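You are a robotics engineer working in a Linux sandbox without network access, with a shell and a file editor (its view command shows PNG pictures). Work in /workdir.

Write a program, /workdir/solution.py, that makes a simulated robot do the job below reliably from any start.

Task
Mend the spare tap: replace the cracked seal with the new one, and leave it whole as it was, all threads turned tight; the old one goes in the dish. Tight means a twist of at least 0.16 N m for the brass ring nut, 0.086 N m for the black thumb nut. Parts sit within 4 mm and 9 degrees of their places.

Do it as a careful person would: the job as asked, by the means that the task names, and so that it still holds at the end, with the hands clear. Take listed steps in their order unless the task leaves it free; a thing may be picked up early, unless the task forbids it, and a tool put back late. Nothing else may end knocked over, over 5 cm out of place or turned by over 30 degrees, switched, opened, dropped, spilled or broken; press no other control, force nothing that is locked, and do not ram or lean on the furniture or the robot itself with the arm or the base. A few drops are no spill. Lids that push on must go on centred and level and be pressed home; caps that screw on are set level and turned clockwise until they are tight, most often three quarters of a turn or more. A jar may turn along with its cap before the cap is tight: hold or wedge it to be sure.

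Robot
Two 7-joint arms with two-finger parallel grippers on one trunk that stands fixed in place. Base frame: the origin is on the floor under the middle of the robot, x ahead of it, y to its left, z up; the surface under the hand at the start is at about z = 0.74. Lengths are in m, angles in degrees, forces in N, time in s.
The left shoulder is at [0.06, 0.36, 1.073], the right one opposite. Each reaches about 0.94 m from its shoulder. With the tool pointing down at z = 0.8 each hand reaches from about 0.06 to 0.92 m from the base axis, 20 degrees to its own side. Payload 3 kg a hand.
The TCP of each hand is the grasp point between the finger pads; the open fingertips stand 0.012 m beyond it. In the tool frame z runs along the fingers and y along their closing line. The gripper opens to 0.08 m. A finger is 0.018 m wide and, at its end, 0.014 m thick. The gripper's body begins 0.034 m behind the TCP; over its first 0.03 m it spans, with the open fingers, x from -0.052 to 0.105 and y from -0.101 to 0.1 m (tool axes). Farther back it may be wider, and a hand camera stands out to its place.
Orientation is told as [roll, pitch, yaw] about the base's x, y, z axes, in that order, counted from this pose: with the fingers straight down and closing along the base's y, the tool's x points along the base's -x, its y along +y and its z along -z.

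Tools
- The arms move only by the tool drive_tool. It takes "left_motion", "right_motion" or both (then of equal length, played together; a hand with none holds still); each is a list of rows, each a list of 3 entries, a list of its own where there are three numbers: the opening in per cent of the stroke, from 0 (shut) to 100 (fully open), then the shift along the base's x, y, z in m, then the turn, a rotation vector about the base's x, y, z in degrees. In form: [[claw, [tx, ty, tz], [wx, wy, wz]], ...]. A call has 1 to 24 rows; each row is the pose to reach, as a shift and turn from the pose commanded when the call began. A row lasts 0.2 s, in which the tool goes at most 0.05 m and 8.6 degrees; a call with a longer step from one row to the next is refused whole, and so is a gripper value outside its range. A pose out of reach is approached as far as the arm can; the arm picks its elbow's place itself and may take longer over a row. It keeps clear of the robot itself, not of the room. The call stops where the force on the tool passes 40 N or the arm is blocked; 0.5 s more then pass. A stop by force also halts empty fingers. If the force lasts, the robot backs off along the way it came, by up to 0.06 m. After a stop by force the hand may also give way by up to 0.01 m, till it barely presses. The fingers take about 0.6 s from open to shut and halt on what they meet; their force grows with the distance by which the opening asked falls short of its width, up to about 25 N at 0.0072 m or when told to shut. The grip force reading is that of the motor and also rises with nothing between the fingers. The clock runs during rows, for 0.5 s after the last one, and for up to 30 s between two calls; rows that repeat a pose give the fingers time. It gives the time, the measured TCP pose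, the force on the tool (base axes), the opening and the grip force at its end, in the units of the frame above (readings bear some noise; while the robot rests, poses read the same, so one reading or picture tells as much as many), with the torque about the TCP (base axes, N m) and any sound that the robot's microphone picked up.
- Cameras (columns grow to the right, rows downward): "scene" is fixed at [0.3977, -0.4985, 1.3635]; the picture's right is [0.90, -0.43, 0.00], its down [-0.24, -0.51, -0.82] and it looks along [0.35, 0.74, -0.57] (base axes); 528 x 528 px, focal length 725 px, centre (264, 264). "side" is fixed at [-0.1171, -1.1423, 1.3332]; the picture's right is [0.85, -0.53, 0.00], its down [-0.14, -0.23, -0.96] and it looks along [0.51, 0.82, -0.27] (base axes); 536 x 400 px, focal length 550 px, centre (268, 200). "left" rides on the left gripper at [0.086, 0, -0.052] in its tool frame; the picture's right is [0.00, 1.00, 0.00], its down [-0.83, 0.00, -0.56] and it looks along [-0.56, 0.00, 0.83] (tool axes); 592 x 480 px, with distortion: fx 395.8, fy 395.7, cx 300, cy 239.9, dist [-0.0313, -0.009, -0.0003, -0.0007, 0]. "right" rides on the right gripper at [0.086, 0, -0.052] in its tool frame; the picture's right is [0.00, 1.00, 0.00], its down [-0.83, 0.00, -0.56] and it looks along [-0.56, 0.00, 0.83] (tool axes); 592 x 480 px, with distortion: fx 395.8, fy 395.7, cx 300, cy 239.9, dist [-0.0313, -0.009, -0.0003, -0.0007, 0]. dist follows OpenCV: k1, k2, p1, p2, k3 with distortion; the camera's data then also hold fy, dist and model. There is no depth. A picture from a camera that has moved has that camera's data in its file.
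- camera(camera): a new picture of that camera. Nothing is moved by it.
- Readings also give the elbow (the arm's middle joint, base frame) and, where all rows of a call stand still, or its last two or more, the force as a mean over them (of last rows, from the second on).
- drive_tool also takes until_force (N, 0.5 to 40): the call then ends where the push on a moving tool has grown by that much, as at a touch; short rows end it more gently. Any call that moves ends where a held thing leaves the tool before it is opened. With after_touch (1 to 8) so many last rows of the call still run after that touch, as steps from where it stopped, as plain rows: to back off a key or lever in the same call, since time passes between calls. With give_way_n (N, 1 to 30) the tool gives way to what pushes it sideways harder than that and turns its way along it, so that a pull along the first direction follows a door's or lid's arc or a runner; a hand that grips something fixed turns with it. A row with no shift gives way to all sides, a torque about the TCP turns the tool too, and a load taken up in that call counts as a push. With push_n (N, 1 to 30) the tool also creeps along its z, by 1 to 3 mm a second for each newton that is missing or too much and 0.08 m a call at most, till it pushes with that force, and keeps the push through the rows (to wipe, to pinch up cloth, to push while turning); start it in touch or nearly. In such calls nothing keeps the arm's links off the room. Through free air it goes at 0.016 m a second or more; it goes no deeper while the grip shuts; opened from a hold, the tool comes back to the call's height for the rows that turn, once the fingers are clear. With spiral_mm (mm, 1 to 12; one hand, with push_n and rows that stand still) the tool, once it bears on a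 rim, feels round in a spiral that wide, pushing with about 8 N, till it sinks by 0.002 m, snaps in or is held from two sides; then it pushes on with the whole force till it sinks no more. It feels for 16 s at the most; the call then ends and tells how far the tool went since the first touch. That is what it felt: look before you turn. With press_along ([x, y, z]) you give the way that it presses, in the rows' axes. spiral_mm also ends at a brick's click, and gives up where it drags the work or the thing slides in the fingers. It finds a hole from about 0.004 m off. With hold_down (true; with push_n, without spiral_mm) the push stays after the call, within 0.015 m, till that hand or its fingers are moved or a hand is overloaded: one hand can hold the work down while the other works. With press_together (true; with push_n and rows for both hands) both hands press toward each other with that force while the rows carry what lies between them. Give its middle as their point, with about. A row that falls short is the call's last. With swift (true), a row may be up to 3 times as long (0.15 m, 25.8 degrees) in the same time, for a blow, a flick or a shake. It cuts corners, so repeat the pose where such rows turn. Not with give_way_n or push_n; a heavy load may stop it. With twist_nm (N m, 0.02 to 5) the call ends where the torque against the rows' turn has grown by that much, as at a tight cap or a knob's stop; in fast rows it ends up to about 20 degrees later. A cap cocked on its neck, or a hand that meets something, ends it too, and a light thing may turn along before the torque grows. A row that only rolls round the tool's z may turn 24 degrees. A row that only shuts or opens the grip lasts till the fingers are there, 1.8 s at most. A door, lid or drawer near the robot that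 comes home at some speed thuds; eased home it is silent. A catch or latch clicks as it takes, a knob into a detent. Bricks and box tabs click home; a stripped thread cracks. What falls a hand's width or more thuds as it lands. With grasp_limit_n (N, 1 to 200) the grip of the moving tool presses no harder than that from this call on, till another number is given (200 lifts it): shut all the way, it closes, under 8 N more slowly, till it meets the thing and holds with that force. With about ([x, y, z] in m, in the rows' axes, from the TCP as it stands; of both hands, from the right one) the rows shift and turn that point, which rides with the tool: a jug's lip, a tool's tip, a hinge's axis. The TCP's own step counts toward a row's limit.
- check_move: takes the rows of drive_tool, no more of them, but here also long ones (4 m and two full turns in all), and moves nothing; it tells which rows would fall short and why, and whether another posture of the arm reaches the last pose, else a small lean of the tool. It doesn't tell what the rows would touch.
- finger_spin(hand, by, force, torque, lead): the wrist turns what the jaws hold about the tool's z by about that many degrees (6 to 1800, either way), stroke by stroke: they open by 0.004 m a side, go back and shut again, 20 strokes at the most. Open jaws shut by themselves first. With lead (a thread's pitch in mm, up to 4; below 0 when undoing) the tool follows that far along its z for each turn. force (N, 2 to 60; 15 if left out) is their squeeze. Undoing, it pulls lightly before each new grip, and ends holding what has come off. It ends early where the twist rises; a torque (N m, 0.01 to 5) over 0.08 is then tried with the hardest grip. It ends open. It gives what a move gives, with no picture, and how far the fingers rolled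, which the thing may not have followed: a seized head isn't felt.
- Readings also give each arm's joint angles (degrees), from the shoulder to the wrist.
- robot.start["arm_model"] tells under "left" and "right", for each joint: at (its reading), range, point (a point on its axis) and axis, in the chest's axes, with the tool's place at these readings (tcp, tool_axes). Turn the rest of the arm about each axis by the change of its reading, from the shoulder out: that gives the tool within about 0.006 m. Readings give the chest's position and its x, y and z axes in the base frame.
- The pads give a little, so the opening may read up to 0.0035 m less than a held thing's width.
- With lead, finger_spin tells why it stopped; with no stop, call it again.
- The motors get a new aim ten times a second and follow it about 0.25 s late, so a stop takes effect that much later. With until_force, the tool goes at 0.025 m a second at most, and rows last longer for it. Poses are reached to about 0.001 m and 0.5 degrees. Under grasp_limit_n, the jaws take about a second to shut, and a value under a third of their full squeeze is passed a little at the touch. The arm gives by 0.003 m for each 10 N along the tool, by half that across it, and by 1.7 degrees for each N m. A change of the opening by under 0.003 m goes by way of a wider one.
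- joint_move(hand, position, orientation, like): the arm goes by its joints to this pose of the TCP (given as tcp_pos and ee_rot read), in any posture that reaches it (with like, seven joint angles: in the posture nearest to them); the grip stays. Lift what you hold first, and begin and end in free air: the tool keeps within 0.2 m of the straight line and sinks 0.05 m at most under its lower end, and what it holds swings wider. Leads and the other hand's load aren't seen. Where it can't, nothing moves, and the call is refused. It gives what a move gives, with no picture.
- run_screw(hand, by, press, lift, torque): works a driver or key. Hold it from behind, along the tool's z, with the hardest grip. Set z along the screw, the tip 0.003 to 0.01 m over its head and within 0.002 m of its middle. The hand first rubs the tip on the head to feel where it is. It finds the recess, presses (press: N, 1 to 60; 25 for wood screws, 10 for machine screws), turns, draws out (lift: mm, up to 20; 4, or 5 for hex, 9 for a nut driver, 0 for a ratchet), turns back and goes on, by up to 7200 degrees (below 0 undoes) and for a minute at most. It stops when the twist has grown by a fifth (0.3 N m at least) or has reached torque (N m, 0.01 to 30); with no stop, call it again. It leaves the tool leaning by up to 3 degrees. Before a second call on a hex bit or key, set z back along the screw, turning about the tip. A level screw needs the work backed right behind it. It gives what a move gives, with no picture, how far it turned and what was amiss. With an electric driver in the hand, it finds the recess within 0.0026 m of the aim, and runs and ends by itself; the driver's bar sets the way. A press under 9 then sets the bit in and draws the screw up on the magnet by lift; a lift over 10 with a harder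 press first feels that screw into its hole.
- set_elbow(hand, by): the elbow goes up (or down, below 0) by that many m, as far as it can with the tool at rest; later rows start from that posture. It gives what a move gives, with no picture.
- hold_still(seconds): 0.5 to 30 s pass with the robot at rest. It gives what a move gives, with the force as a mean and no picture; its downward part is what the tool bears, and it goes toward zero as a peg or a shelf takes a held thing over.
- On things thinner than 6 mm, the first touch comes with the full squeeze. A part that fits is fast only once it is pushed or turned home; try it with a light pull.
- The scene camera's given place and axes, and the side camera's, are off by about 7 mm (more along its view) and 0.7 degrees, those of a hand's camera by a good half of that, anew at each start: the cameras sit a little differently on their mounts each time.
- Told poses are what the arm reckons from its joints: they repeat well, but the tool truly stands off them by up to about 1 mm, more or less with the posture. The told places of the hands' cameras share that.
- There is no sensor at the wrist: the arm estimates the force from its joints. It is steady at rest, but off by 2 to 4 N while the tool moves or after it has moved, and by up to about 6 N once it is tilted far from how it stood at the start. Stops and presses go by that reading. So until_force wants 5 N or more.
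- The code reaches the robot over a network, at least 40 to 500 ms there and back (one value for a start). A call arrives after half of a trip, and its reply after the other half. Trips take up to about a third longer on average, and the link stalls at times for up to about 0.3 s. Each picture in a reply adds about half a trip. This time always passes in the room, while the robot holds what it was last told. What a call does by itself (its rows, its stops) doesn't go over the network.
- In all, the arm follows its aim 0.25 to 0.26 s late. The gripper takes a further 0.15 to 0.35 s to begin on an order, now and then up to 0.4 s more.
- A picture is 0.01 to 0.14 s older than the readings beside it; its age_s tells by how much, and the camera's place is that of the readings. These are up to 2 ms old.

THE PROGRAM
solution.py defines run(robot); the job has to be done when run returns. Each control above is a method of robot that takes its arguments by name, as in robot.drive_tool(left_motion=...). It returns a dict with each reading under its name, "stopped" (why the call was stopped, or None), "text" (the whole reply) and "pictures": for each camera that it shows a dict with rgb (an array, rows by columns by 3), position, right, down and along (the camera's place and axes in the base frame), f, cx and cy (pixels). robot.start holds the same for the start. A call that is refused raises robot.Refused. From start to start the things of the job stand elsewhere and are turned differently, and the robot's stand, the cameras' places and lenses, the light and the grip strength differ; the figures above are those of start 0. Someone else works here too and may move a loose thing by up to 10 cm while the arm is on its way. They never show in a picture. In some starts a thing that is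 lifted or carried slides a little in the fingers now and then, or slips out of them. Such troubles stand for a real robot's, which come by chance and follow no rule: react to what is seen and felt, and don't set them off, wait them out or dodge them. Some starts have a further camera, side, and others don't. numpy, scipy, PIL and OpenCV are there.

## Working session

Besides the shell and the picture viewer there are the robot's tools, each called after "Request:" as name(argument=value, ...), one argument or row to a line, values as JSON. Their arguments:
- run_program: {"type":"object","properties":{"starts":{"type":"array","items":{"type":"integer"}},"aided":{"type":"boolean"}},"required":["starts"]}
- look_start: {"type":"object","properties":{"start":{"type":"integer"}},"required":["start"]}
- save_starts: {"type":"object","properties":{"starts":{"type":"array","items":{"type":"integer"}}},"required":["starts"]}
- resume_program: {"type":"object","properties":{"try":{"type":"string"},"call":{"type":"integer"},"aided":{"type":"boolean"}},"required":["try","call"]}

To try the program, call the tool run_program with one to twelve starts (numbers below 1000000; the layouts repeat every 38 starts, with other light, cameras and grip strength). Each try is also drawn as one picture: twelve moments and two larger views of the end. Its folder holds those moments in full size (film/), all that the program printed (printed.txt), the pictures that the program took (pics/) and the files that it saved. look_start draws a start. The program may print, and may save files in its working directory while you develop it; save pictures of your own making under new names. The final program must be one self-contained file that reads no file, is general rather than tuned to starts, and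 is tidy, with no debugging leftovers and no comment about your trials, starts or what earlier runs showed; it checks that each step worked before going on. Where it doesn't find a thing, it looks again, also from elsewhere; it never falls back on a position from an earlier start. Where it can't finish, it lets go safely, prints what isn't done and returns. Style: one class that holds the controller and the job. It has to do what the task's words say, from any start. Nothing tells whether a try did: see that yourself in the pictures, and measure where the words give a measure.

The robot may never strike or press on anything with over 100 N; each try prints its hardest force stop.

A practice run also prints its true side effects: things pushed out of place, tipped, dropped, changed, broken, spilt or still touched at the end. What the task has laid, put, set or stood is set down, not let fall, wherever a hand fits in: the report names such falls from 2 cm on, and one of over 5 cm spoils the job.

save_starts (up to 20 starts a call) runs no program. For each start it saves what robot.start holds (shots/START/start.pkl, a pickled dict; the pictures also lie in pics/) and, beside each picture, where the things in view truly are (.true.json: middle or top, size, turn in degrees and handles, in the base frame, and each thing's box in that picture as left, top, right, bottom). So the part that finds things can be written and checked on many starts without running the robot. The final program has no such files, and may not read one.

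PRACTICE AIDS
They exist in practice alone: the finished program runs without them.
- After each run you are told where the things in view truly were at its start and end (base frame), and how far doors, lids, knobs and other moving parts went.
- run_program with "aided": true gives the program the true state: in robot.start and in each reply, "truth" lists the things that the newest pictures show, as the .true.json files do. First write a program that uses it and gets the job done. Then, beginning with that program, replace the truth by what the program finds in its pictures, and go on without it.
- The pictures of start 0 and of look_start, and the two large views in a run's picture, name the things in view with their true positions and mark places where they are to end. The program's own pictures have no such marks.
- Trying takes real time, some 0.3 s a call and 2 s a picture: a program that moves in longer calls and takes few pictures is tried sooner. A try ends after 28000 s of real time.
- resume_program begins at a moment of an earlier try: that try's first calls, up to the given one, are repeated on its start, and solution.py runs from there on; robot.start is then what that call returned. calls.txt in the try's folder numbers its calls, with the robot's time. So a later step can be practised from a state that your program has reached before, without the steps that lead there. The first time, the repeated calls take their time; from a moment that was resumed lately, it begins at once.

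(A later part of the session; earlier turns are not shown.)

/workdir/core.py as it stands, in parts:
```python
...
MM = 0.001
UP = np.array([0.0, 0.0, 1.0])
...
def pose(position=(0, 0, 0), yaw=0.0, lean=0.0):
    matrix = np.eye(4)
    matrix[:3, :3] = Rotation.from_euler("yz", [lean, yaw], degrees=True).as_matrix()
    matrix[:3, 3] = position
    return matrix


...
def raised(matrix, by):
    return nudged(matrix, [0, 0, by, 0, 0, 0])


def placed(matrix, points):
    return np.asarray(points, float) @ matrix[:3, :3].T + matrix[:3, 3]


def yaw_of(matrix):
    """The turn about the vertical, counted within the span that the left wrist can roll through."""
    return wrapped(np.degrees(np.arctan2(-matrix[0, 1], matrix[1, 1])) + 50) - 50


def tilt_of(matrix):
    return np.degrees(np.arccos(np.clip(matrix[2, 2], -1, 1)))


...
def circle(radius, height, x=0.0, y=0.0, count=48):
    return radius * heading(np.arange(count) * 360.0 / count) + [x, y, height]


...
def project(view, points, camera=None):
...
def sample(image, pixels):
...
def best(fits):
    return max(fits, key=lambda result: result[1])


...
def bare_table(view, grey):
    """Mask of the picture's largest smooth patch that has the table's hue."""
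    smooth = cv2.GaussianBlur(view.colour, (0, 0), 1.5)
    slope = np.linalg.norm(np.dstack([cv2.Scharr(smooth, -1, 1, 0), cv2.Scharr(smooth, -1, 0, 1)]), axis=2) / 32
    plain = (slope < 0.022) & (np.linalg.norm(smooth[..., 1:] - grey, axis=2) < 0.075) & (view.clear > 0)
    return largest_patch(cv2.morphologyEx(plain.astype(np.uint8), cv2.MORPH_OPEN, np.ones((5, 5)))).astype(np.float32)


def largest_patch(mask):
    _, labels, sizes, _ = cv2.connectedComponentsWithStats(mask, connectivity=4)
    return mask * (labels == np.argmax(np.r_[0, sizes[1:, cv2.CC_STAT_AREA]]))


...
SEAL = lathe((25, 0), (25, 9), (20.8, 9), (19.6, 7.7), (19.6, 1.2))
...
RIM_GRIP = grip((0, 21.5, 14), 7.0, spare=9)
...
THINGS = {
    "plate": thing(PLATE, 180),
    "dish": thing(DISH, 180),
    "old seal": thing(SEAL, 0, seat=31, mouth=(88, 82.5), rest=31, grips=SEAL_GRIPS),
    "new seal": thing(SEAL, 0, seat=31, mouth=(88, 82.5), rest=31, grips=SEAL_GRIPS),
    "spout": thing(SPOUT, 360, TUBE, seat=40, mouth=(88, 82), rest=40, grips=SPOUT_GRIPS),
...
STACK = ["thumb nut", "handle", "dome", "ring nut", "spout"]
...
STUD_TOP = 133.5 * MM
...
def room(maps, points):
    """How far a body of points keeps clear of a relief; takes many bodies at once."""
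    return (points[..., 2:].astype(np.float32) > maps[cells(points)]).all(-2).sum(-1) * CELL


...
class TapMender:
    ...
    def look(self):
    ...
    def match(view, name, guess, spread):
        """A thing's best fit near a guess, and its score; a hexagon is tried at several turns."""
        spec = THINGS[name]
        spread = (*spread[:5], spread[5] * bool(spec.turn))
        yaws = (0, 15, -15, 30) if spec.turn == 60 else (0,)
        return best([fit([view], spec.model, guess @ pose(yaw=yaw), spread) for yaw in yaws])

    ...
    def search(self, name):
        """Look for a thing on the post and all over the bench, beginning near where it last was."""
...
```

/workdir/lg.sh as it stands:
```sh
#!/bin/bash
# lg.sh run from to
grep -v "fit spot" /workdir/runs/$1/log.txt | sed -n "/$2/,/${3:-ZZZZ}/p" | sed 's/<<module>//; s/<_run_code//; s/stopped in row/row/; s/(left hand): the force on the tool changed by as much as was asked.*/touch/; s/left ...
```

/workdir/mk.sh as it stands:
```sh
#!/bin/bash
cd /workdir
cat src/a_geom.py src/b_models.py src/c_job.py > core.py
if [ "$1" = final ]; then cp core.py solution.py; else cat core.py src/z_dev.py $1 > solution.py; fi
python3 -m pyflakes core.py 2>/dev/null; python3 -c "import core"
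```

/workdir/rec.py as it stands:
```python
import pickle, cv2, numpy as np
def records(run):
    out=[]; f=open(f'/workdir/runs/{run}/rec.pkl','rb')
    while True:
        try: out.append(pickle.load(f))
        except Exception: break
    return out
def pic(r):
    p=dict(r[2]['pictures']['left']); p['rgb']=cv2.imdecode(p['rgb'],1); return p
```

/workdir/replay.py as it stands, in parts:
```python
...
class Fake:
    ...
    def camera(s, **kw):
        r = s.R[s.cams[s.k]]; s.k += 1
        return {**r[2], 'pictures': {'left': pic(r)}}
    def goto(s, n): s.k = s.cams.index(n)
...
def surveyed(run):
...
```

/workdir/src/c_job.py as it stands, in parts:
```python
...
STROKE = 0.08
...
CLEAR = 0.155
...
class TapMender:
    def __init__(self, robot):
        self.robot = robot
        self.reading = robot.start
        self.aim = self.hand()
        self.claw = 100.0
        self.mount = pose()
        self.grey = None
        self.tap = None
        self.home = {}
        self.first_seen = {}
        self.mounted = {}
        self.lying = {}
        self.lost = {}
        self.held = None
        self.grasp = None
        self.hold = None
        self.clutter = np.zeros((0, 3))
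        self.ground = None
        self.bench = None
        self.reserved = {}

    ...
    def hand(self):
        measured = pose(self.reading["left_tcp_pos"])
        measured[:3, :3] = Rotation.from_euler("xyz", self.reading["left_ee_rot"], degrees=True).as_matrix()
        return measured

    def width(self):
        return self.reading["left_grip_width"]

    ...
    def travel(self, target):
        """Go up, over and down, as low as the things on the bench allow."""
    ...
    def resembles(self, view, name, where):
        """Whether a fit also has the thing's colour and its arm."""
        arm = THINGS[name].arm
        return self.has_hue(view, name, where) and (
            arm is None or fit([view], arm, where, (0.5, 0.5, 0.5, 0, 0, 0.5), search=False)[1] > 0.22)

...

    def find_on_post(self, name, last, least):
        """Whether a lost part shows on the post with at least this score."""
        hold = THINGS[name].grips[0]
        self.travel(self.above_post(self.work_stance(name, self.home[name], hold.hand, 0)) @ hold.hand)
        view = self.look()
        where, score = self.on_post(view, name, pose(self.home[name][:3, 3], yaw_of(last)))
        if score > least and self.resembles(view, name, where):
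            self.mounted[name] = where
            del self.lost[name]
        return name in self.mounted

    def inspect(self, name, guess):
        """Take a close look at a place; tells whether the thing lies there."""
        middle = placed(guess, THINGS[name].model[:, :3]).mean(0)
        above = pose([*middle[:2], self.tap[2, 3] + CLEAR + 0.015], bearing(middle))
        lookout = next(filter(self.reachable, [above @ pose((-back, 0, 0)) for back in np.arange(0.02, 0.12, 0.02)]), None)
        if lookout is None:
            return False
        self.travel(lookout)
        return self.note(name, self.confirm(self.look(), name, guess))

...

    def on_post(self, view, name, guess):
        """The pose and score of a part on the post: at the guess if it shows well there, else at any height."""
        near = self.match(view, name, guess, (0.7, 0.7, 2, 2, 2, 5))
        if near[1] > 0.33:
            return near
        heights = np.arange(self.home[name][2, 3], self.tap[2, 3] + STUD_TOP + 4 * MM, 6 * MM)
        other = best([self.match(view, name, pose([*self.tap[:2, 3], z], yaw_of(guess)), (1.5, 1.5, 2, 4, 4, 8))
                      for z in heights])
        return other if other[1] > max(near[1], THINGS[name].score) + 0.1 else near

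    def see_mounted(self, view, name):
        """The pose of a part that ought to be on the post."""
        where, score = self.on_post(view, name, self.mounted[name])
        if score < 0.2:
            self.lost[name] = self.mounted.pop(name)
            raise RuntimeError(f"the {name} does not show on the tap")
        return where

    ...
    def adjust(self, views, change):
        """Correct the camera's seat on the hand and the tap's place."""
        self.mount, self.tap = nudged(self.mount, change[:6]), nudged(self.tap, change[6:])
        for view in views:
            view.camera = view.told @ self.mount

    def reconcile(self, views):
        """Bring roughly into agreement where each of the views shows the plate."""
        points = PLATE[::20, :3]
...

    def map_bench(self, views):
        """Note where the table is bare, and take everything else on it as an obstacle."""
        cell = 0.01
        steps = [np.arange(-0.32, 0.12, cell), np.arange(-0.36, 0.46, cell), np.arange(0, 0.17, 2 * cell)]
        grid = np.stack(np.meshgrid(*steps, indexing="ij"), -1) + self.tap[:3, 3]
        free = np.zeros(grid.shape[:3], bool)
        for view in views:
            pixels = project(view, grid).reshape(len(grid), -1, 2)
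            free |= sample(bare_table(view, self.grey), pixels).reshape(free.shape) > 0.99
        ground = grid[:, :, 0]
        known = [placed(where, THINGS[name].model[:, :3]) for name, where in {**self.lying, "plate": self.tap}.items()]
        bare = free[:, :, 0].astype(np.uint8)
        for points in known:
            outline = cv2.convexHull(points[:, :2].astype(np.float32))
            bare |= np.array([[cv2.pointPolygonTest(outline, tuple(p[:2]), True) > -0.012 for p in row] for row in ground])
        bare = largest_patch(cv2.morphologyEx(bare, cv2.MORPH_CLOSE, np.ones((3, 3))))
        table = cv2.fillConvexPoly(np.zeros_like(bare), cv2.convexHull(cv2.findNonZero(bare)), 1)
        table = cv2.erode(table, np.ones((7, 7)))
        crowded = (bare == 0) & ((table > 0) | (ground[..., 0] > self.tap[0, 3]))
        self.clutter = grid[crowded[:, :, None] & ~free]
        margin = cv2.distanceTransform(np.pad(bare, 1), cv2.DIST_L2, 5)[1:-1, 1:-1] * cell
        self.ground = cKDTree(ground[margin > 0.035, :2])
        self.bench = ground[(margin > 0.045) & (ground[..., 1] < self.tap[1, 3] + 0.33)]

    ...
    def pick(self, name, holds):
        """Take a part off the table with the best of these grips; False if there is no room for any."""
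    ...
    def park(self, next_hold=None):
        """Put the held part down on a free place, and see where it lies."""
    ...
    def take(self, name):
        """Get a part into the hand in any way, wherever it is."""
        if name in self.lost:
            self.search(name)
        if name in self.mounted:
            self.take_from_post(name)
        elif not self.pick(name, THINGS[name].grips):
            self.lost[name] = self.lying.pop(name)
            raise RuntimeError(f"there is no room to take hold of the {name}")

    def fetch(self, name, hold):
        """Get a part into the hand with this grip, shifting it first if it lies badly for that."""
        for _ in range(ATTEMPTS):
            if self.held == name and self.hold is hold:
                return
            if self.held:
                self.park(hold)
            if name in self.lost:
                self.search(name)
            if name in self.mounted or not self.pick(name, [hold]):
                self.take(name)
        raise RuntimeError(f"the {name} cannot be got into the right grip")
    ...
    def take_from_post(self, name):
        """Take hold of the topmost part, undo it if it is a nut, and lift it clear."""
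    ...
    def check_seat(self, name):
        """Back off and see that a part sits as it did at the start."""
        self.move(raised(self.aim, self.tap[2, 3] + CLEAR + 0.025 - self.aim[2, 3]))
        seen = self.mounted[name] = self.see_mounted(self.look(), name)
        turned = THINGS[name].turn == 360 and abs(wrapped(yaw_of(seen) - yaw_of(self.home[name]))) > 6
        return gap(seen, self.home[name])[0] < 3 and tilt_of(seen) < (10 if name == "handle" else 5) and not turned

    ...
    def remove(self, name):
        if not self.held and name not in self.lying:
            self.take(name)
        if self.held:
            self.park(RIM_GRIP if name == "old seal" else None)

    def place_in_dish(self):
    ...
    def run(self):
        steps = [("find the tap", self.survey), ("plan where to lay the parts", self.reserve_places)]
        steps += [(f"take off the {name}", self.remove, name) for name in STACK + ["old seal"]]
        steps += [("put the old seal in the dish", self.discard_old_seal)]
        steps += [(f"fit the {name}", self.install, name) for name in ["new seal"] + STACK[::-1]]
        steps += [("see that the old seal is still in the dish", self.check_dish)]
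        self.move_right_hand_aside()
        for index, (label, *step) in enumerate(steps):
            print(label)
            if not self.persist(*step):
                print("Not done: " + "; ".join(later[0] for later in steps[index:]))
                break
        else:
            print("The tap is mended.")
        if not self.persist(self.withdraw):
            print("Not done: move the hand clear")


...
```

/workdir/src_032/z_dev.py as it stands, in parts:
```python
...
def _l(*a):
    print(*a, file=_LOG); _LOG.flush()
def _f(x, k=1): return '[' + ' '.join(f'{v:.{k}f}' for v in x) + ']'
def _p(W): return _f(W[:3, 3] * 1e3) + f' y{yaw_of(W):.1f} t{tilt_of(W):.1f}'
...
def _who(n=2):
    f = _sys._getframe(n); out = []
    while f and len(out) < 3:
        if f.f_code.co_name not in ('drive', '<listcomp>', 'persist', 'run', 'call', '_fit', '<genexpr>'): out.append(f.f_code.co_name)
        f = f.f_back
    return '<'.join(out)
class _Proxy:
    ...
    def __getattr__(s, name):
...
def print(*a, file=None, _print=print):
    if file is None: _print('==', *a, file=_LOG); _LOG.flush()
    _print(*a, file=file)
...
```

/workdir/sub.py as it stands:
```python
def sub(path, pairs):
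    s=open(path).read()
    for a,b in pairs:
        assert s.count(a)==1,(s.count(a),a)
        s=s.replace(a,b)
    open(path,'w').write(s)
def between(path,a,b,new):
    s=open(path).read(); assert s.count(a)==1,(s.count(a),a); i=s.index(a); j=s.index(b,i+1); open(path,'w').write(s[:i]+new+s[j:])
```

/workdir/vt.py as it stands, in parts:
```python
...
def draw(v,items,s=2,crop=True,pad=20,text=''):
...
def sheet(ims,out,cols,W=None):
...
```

View /workdir/tmp.png

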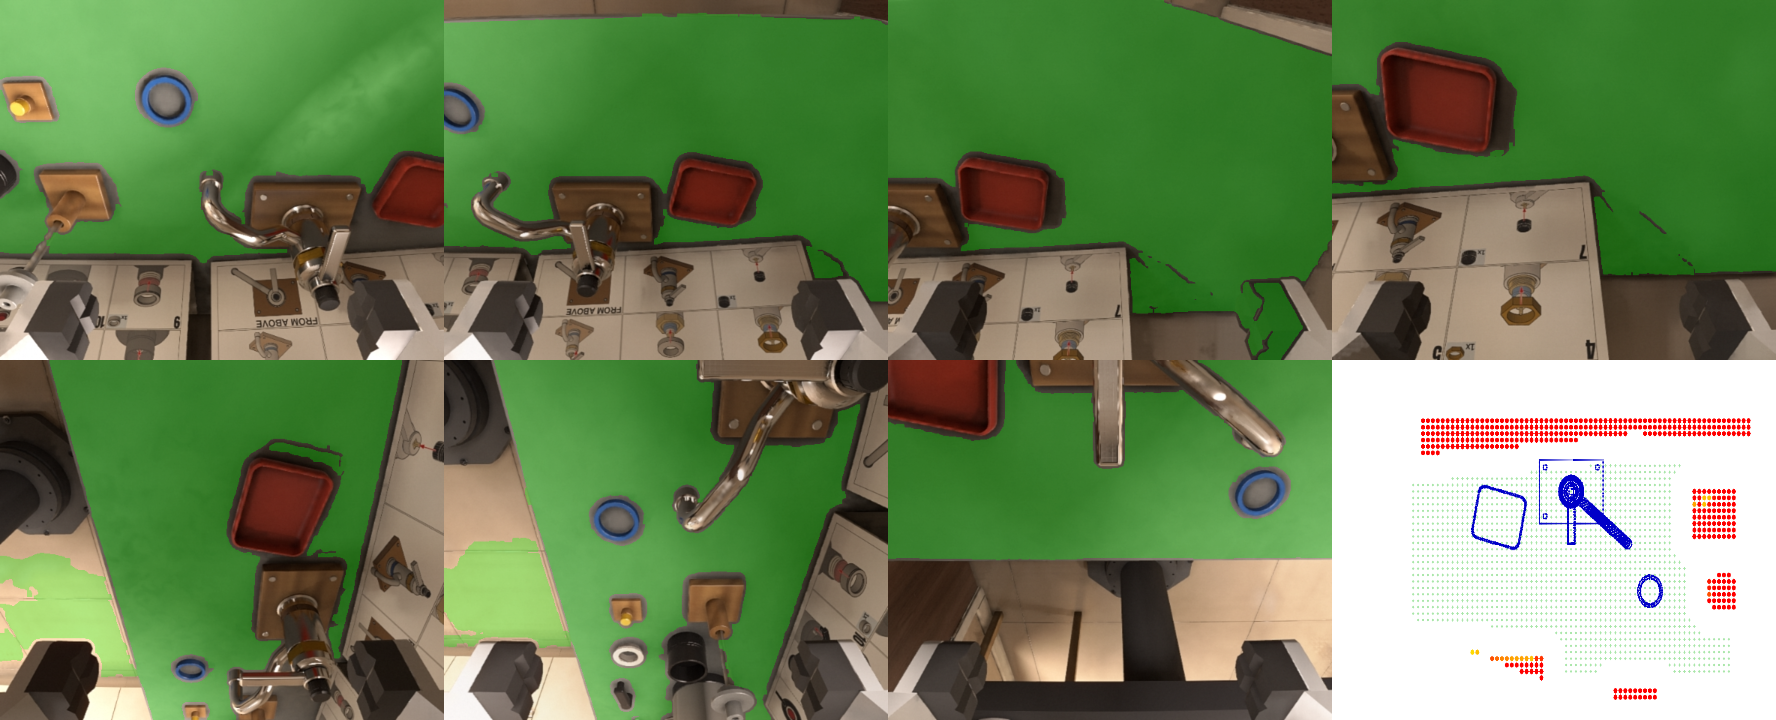

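```bash
cd /workdir && cat > t17.py <<'E'
from replay import *
from core import *
from vt import draw,sheet
import re
ims=[]
for run in ['033_start22','033_start3','033_start47','033_start49','033_start58','032_start24','032_start74']:
    if run.endswith('47'): continue
    L=open(f'runs/{run}/log.txt').read(); n=int(re.search(r'take off the old seal.*?#(\d+) LOOK',L,re.S)[1])
    mt=re.search(r'tap \[(.*?)\].*mount \[(.*?)\]',L)
    m=surveyed(run); m.robot.goto(n); v=m.look(); v.rgb=pic(m.robot.R[n])['rgb']; out=[]; fits=[]
    for z in (31,61,85):
        W,q=m.match(v,'old seal',pose(m.tap[:3,3]+z*MM*UP),(1.5,1.5,2,4,4,8)); fits.append(W)
        P=placed(W,np.vstack([circle(22.8,9),circle(25,5)])*MM); eye=v.camera[:3,3]; front=((P-W[:3,3])[:,:2]@(eye-W[:3,3])[:2])>0
        c=sample(v.colour,project(v,P[front])); out.append((z,round(q,2),np.round(np.median(c,0)-[0,*m.grey],2).tolist()))
    print(run,out,flush=True); ims.append(draw(v,[(SEAL,fits[0]),(SEAL,fits[1])],s=3,pad=50))
sheet(ims,'tmp.png',3,450)
E
python3 t17.py
```

```text
033_start22 [(31, np.float64(0.31), [4.46, 0.22, 0.0]), (61, np.float64(0.57), [4.59, 0.2, 0.0]), (85, np.float64(0.3), [4.7, 0.2, 0.0])]
033_start3 [(31, np.float64(0.34), [4.0, 0.35, -0.04]), (61, np.float64(0.36), [4.12, 0.23, -0.01]), (85, np.float64(0.33), [4.21, 0.25, -0.01])]
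033_start49 [(31, np.float64(0.42), [4.58, 0.23, 0.0]), (61, np.float64(0.6), [4.7, 0.21, 0.0]), (85, np.float64(0.32), [4.95, 0.19, -0.01])]
033_start58 [(31, np.float64(0.28), [3.83, 0.23, -0.01]), (61, np.float64(0.39), [3.83, 0.23, -0.0]), (85, np.float64(0.33), [3.94, 0.26, -0.01])]
032_start24 [(31, np.float64(0.31), [4.24, 0.2, -0.0]), (61, np.float64(0.38), [4.31, 0.19, -0.0]), (85, np.float64(0.26), [4.34, 0.2, -0.01])]
032_start74 [(31, np.float64(0.29), [3.89, 0.27, -0.01]), (61, np.float64(0.35), [3.93, 0.27, -0.01]), (85, np.float64(0.31), [3.96, 0.27, -0.02])]
```

View /workdir/tmp.png

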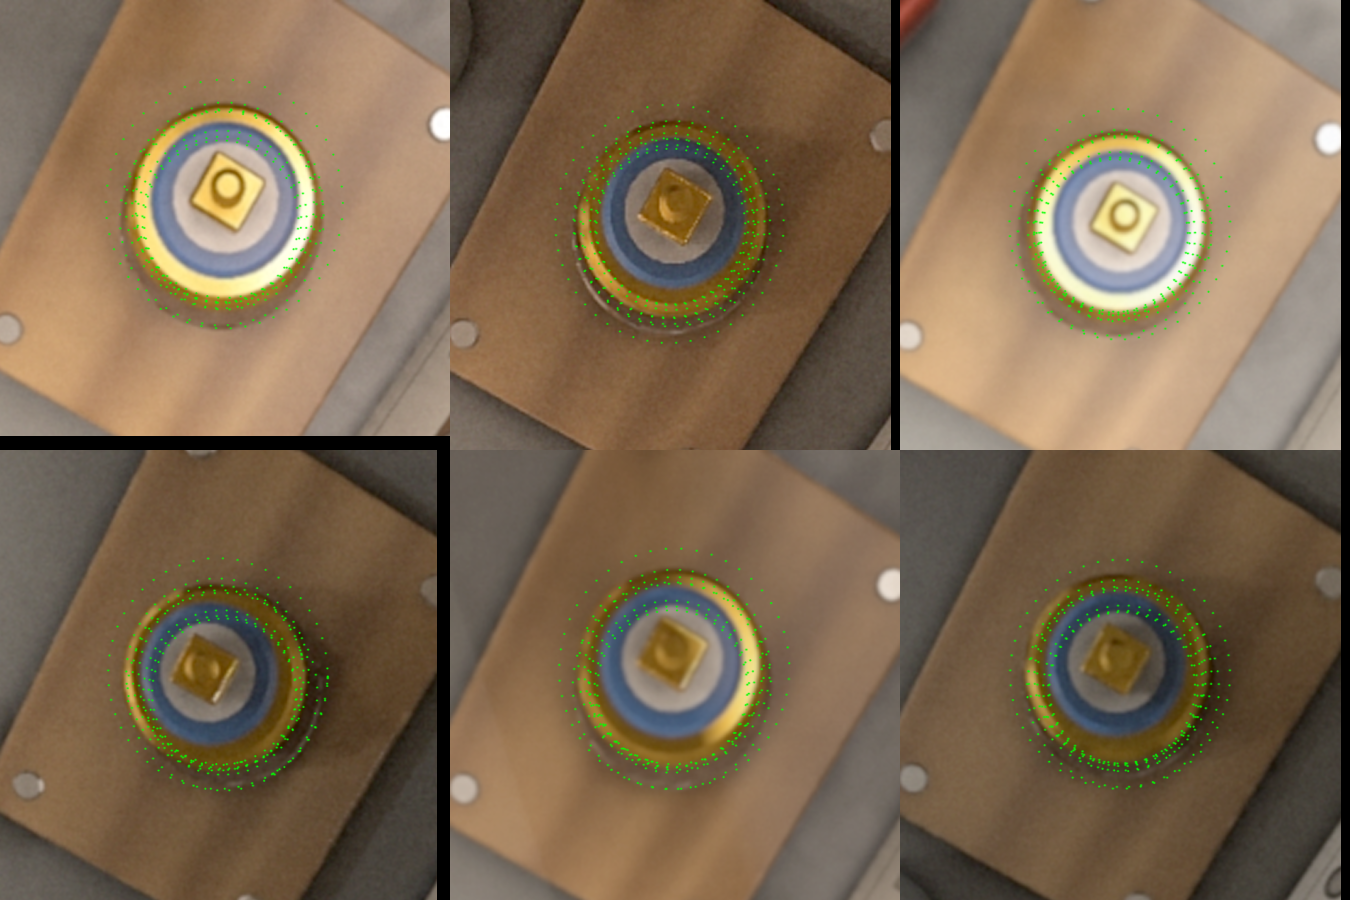

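```bash
cd /workdir && python3 - <<'E'
from sub import *
P='src/c_job.py'
between(P,'    def find_on_post(','    def inspect(','''    def view_post(self):
        """A picture of the post from the side of an upright hand."""
        self.travel(pose(self.tap[:3, 3] + (CLEAR + 0.025) * UP))
        return self.look()

    def find_on_post(self, name, last, least):
        """Whether a lost part shows on the post, home or at any other height, with at least this score."""
        view, home = self.view_post(), pose(self.home[name][:3, 3], yaw_of(last))
        seated = self.match(view, name, home, (0.7, 0.7, 2, 2, 2, 5))
        other = best([self.match(view, name, raised(home, rise), (1.5, 1.5, 2, 4, 4, 8))
                      for rise in np.arange(0, self.tap[2, 3] + STUD_TOP + 4 * MM - home[2, 3], 6 * MM)])
        where, score = other if other[1] > seated[1] + 0.08 else seated
        if score > least and self.resembles(view, name, where):
            self.mounted[name] = where
            del self.lost[name]
        return name in self.mounted

''')
between(P,'    def on_post(','    def see_mounted(','')
sub(P,[('where, score = self.on_post(view, name, self.mounted[name])','where, score = self.match(view, name, self.mounted[name], (0.7, 0.7, 2, 2, 2, 5))'),
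('''        seen = self.mounted[name] = self.see_mounted(self.look(), name)
        turned''','''        view = self.view_post() if tilt_of(self.aim) > 35 else self.look()
        seen = self.mounted[name] = self.see_mounted(view, name)
        turned'''),
('''    def map_bench(self, views):
''','''    def front_edge(self, views, masks):
        """How far the table reaches from the tap toward the robot: to the first line along which little is bare."""
        depths = np.arange(0.12, 0.32, 0.002)
        lines = placed(self.tap, np.stack(np.meshgrid(np.arange(-0.3, 0.3, 0.01), -depths, [0]), -1)[:, :, 0, [1, 0, 2]])
        bare = sum(sample(mask, project(view, lines)).sum(1) for view, mask in zip(views, masks))
        seen = sum(sample(view.clear, project(view, lines)).sum(1) for view in views)
        return min(depths[bare <= 0.35 * seen], default=depths[-1])

    def map_bench(self, views):
'''),
('''        for view in views:
            pixels = project(view, grid).reshape(len(grid), -1, 2)
            free |= sample(bare_table(view, self.grey), pixels).reshape(free.shape) > 0.99
        ground = grid[:, :, 0]
''','''        masks = [bare_table(view, self.grey) for view in views]
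        for view, mask in zip(views, masks):
            free |= sample(mask, project(view, grid).reshape(len(grid), -1, 2)).reshape(free.shape) > 0.99
        ground = grid[:, :, 0]
'''),
('''        bare = largest_patch(cv2.morphologyEx(bare, cv2.MORPH_CLOSE, np.ones((3, 3))))
''','''        bare[placed(np.linalg.inv(self.tap), ground)[..., 0] < -self.front_edge(views, masks)] = 0
        bare = largest_patch(cv2.morphologyEx(bare, cv2.MORPH_CLOSE, np.ones((3, 3))))
'''),
('''        if not self.held and name not in self.lying:
            self.take(name)
        if self.held:
            self.park(RIM_GRIP if name == "old seal" else None)
''','''        if name in self.lost:
            self.search(name)
        if name in self.mounted:
            self.take_from_post(name)
        if self.held:
            self.park(RIM_GRIP if name == "old seal" else None)
        else:
            self.astray.append(name)

    def gather(self):
        """Lay aside the parts that fell on their way, now that the bare post leaves the hand most room."""
        while self.astray:
            name = self.astray[-1]
            if name in self.lost:
                self.search(name)
            if self.held or self.pick(name, THINGS[name].grips):
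                self.park(THINGS[name].grips[0])
            self.astray.pop()
'''),
('''        self.lost = {}
''','''        self.lost = {}
        self.astray = []
'''),
('''        steps += [(f"take off the {name}", self.remove, name) for name in STACK + ["old seal"]]
        steps += [("put the old seal in the dish", self.discard_old_seal)]
''','''        steps += [(f"take off the {name}", self.remove, name) for name in STACK]
        steps += [("clear round the tap", self.gather), ("take off the old seal", self.remove, "old seal"),
                  ("put the old seal in the dish", self.discard_old_seal)]
'''),
])
E
./mk.sh; cat > t18.py <<'E'
from replay import *
from core import *
import glob
fe=TapMender.front_edge
def f(s,v,m):
    s.edge=fe(s,v,m); return s.edge
TapMender.front_edge=f
for run in sys.argv[1:]:
    m=surveyed(run); print(run,m.err,round(m.edge,3),'bench',len(m.bench),np.round(m.bench.min(0)-m.tap[:3,3],2)[:2],np.round(m.bench.max(0)-m.tap[:3,3],2)[:2],'clutter',len(m.clutter),(m.clutter[:,0]<m.tap[0,3]-0.2).sum(),flush=True)
E
(python3 t18.py $(cd runs; ls -d 033_*) > a.txt 2>&1 &  python3 t18.py $(cd runs; ls -d 032_* | grep -v "t0$\|t3$\|22\|19") 030_start5 030_start6 030_start8 030_start10 > b.txt 2>&1; wait); cat a.txt b.txt
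```

```text
033_start0 None 0.248 bench 1359 [-0.2  -0.24] [0.05 0.32] clutter 2264 0
033_start19 None 0.248 bench 1293 [-0.2  -0.24] [0.04 0.32] clutter 2709 0
033_start22 None 0.248 bench 1279 [-0.2  -0.24] [0.04 0.32] clutter 2904 0
033_start3 None 0.248 bench 1360 [-0.2  -0.25] [0.04 0.32] clutter 2225 0
033_start39 None 0.25 bench 1323 [-0.2  -0.24] [0.04 0.32] clutter 2521 0
033_start42 None 0.248 bench 1272 [-0.2  -0.25] [0.04 0.32] clutter 2988 0
033_start45 None 0.248 bench 1270 [-0.2  -0.24] [0.07 0.32] clutter 3208 0
033_start47 None 0.248 bench 1290 [-0.2  -0.24] [0.04 0.32] clutter 2811 0
033_start49 None 0.248 bench 1293 [-0.2  -0.25] [0.05 0.32] clutter 2822 0
033_start50 None 0.25 bench 1203 [-0.21 -0.25] [0.07 0.32] clutter 3196 0
033_start58 None 0.248 bench 1307 [-0.2  -0.24] [0.06 0.32] clutter 2716 0
033_start61 None 0.248 bench 1371 [-0.2  -0.24] [0.07 0.32] clutter 2205 0
032_start16 None 0.248 bench 1259 [-0.2  -0.24] [0.04 0.32] clutter 3202 0
032_start17 None 0.248 bench 1283 [-0.2  -0.24] [0.06 0.32] clutter 3200 0
032_start18 None 0.248 bench 1295 [-0.2  -0.24] [0.04 0.32] clutter 2714 0
032_start21 None 0.248 bench 1275 [-0.2  -0.24] [0.04 0.32] clutter 2903 0
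032_start24 None 0.248 bench 1302 [-0.2  -0.24] [0.04 0.32] clutter 2647 0
032_start33 None 0.248 bench 1325 [-0.2  -0.25] [0.05 0.32] clutter 2565 0
032_start37 None 0.248 bench 1313 [-0.2  -0.25] [0.07 0.32] clutter 2820 0
032_start74 None 0.25 bench 1310 [-0.2  -0.24] [0.07 0.32] clutter 2716 0
030_start5 None 0.248 bench 1370 [-0.2  -0.24] [0.07 0.32] clutter 2239 0
030_start6 None 0.248 bench 1295 [-0.2  -0.24] [0.06 0.32] clutter 2938 0
030_start8 None 0.248 bench 1275 [-0.2  -0.24] [0.07 0.32] clutter 3250 0
030_start10 None 0.248 bench 1292 [-0.2  -0.24] [0.04 0.32] clutter 2798 0
```

```bash
cd /workdir && cat > src/y_stress.py <<'E'


SEED = 0
RATE = 0.014
class _Stress(_Proxy):
    def setup(s, m):
        s.m = m; s.done = set(); s.rng = np.random.default_rng(SEED + int(s.start['pictures']['scene']['rgb'].sum()) % 100000)
    def drive_tool(s, **kw):
        call = _Proxy.__getattr__(s, 'drive_tool'); m = s.m; rows = kw.get('left_motion'); who = _who(1)
        f = _sys._getframe(1); names = []
        while f: names.append(f.f_code.co_name); f = f.f_back
        key = (m.held, 'install' in names)
        lift = names[1] == 'take_from_post'
        if m.held and rows and key not in s.done and (names[1] == 'move' or lift) and s.rng.random() < RATE * len(rows) * (0.3 if lift else 1):
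            s.done.add(key); k = int(s.rng.integers(0, len(rows))); k = min(k, 16)
            wide = min(100, 100 * (m.width() + 0.008) / STROKE)
            part = rows[:k] + [[wide, *r[1:]] for r in rows[k:k + 3]]
            part += [[wide, *part[-1][1:]]] * (k + 3 - len(part))
            _l(f'>> DROP {m.held} at row {k} of {len(rows)} in {names[1:4]}')
            print(f'  >> dropping the {m.held}')
            call(left_motion=part)
            rep = dict(call(left_motion=[[0, [0, 0, 0], [0, 0, 0]]]))
            rep['stopped'] = 'the held thing left the tool; the commanded pose is now the measured one'
            return rep
        return call(**kw)
def run(robot):
    p = _Stress(robot); m = TapMender(p); p.setup(m); t = _time.time(); c = _time.process_time()
    try: m.run()
    finally:
        _l('tap', m.tap is not None and _p(m.tap), 'mount', _f(m.mount[:3, 3] * 1e3))
        print(f"real {_time.time()-t:.0f}s cpu {_time.process_time()-c:.0f}s sim {m.reading['time']:.0f}s calls {m.robot.n}")
E
./mk.sh src/y_stress.py; python3 -c "import solution"; rm -f log.txt rec.pkl; grep -h "held thing left" runs/032_start*/log.txt runs/033_start*/log.txt| cut -c1-260; python3 - <<'E'
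from rec import *
print(records('032_start0')[82][2]['stopped'])
E
W=170 ./lg.sh 033_start0 "^#81 " "^#100 " | grep -v "^ fit"
```

```text
#82 530s move<travel<set_down left_=17 p[751.1 275.6 909.7] r[-0.1 0.2 40.7] F[1 -1 0] Tz0.14 w0.0 ['heard: thud'] STOP stopped in row 9 (left hand): the held thing left the tool; the commanded pose is now the 
#66 324s move<travel<set_down left_=11 p[605.6 5.2 827.6] r[0.4 0.1 19.9] F[2 -0 -1] Tz-0.12 w0.0  STOP stopped in row 11 (left hand): the held thing left the tool; the commanded pose is now the
stopped in row 9 (left hand): the held thing left the tool; the commanded pose is now the measured one
#81 536s take_from_post n12 until=14 p[795.2 114.4 876.1] r[0.4 0 91.3] F[1 -1 -0] Tz-0.10 w4.4 STOP row 7 touch
 T ring nut [795 115 841] y62 t0 f0.835
== the ring nut slipped out of the fingers
#82 538s set_opening<back_off n1 p[794.1 115.2 876.1] r[0.4 0 91.3] F[1 -2 -0] Tz-0.09 w16.4 
#83 541s back_off n7 until=20 p[794.6 115.3 940] r[0.4 0 91.3] F[-0 -0 -2] Tz-0.05 w16.4 
#84 544s move n15 p[793.9 116.4 908.6] r[0.2 0.1 0.1] F[1 0 -1] Tz0.04 w16.4 
#85 LOOK look<find_on_post<search
#86 551s move n15 p[794.1 116.4 909.6] r[0.8 0 -88.2] F[0 1 -0] Tz0.00 w66 
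#87 LOOK look<take_from_post<take
#88 553s move n4 p[794.4 116.3 868.6] r[0.1 -0.2 -87.6] F[0 -1 -1] Tz0.16 w66 
#89 555s feel n5 p[794.8 115.4 849.2] r[0.2 -0.2 -87.6] F[1 -0 -1] Tz0.09 w66 
#90 568s spin by=-1200 lead=-1.5 torqu=0.7 p[795.1 115.3 849.5] r[0 -0.2 -77.9] F[1 1 0] Tz0.09 w67.6 ['fingers rolled: -2'] STOP the twist at the wrist rose to the torqu
 T ring nut [795 115 841] y64 t0 f0.835
#91 570s shut n1 grasp=200 p[795.1 115.1 849.5] r[0 -0.2 -78.4] F[1 1 -1] Tz-0.22 w46.8 
#92 572s resists_pull n3 p[795 115.3 853.4] r[0.1 -0.3 -78] F[1 -2 -2] Tz0.08 w44.4 
 T ring nut [795 115 846] y72 t0 f0.84
#93 573s shut n1 grasp=200 p[795 115.3 853.2] r[0.1 -0.3 -78] F[1 -1 -1] Tz0.07 w44.4 
 T ring nut [795 115 845] y72 t0 f0.839
#94 576s take_from_post n12 until=14 p[795 115.3 913.1] r[0.1 -0.3 -78] F[0 0 -2] Tz-0.14 w44.4 
 T ring nut [795 115 905] y72 t0 f0.899
#95 581s move n15 p[714.2 405.9 832.1] r[-0.1 -0.2 0] F[-0 -1 -1] Tz0.13 w44.4 
 T ring nut [714 406 824] y150 t0 f0.818
#96 LOOK look<set_down<park
 T ring nut [715 405 825] y150 t0 f0.818
#97 583s move n3 p[714 405.4 777.9] r[0 -0.1 -0.2] F[1 1 -1] Tz0.01 w44.4 
 T ring nut [714 405 770] y150 t0 f0.764
#98 586s feel n7 p[713.6 405.1 753.9] r[0 -0.1 -0.2] F[0 0 -0] Tz0.18 w44.4 
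 T ring nut [714 405 746] y150 t0 f0.74
#99 587s set_opening n1 p[713.6 405.2 753.9] r[0 -0.1 -0.2] F[1 0 -2] Tz0.15 w66.4 
#100 588s move n3 p[713.8 405.5 828.7] r[0 -0.1 -0.2] F[1 -1 -1] Tz0.16 w66.4 
```

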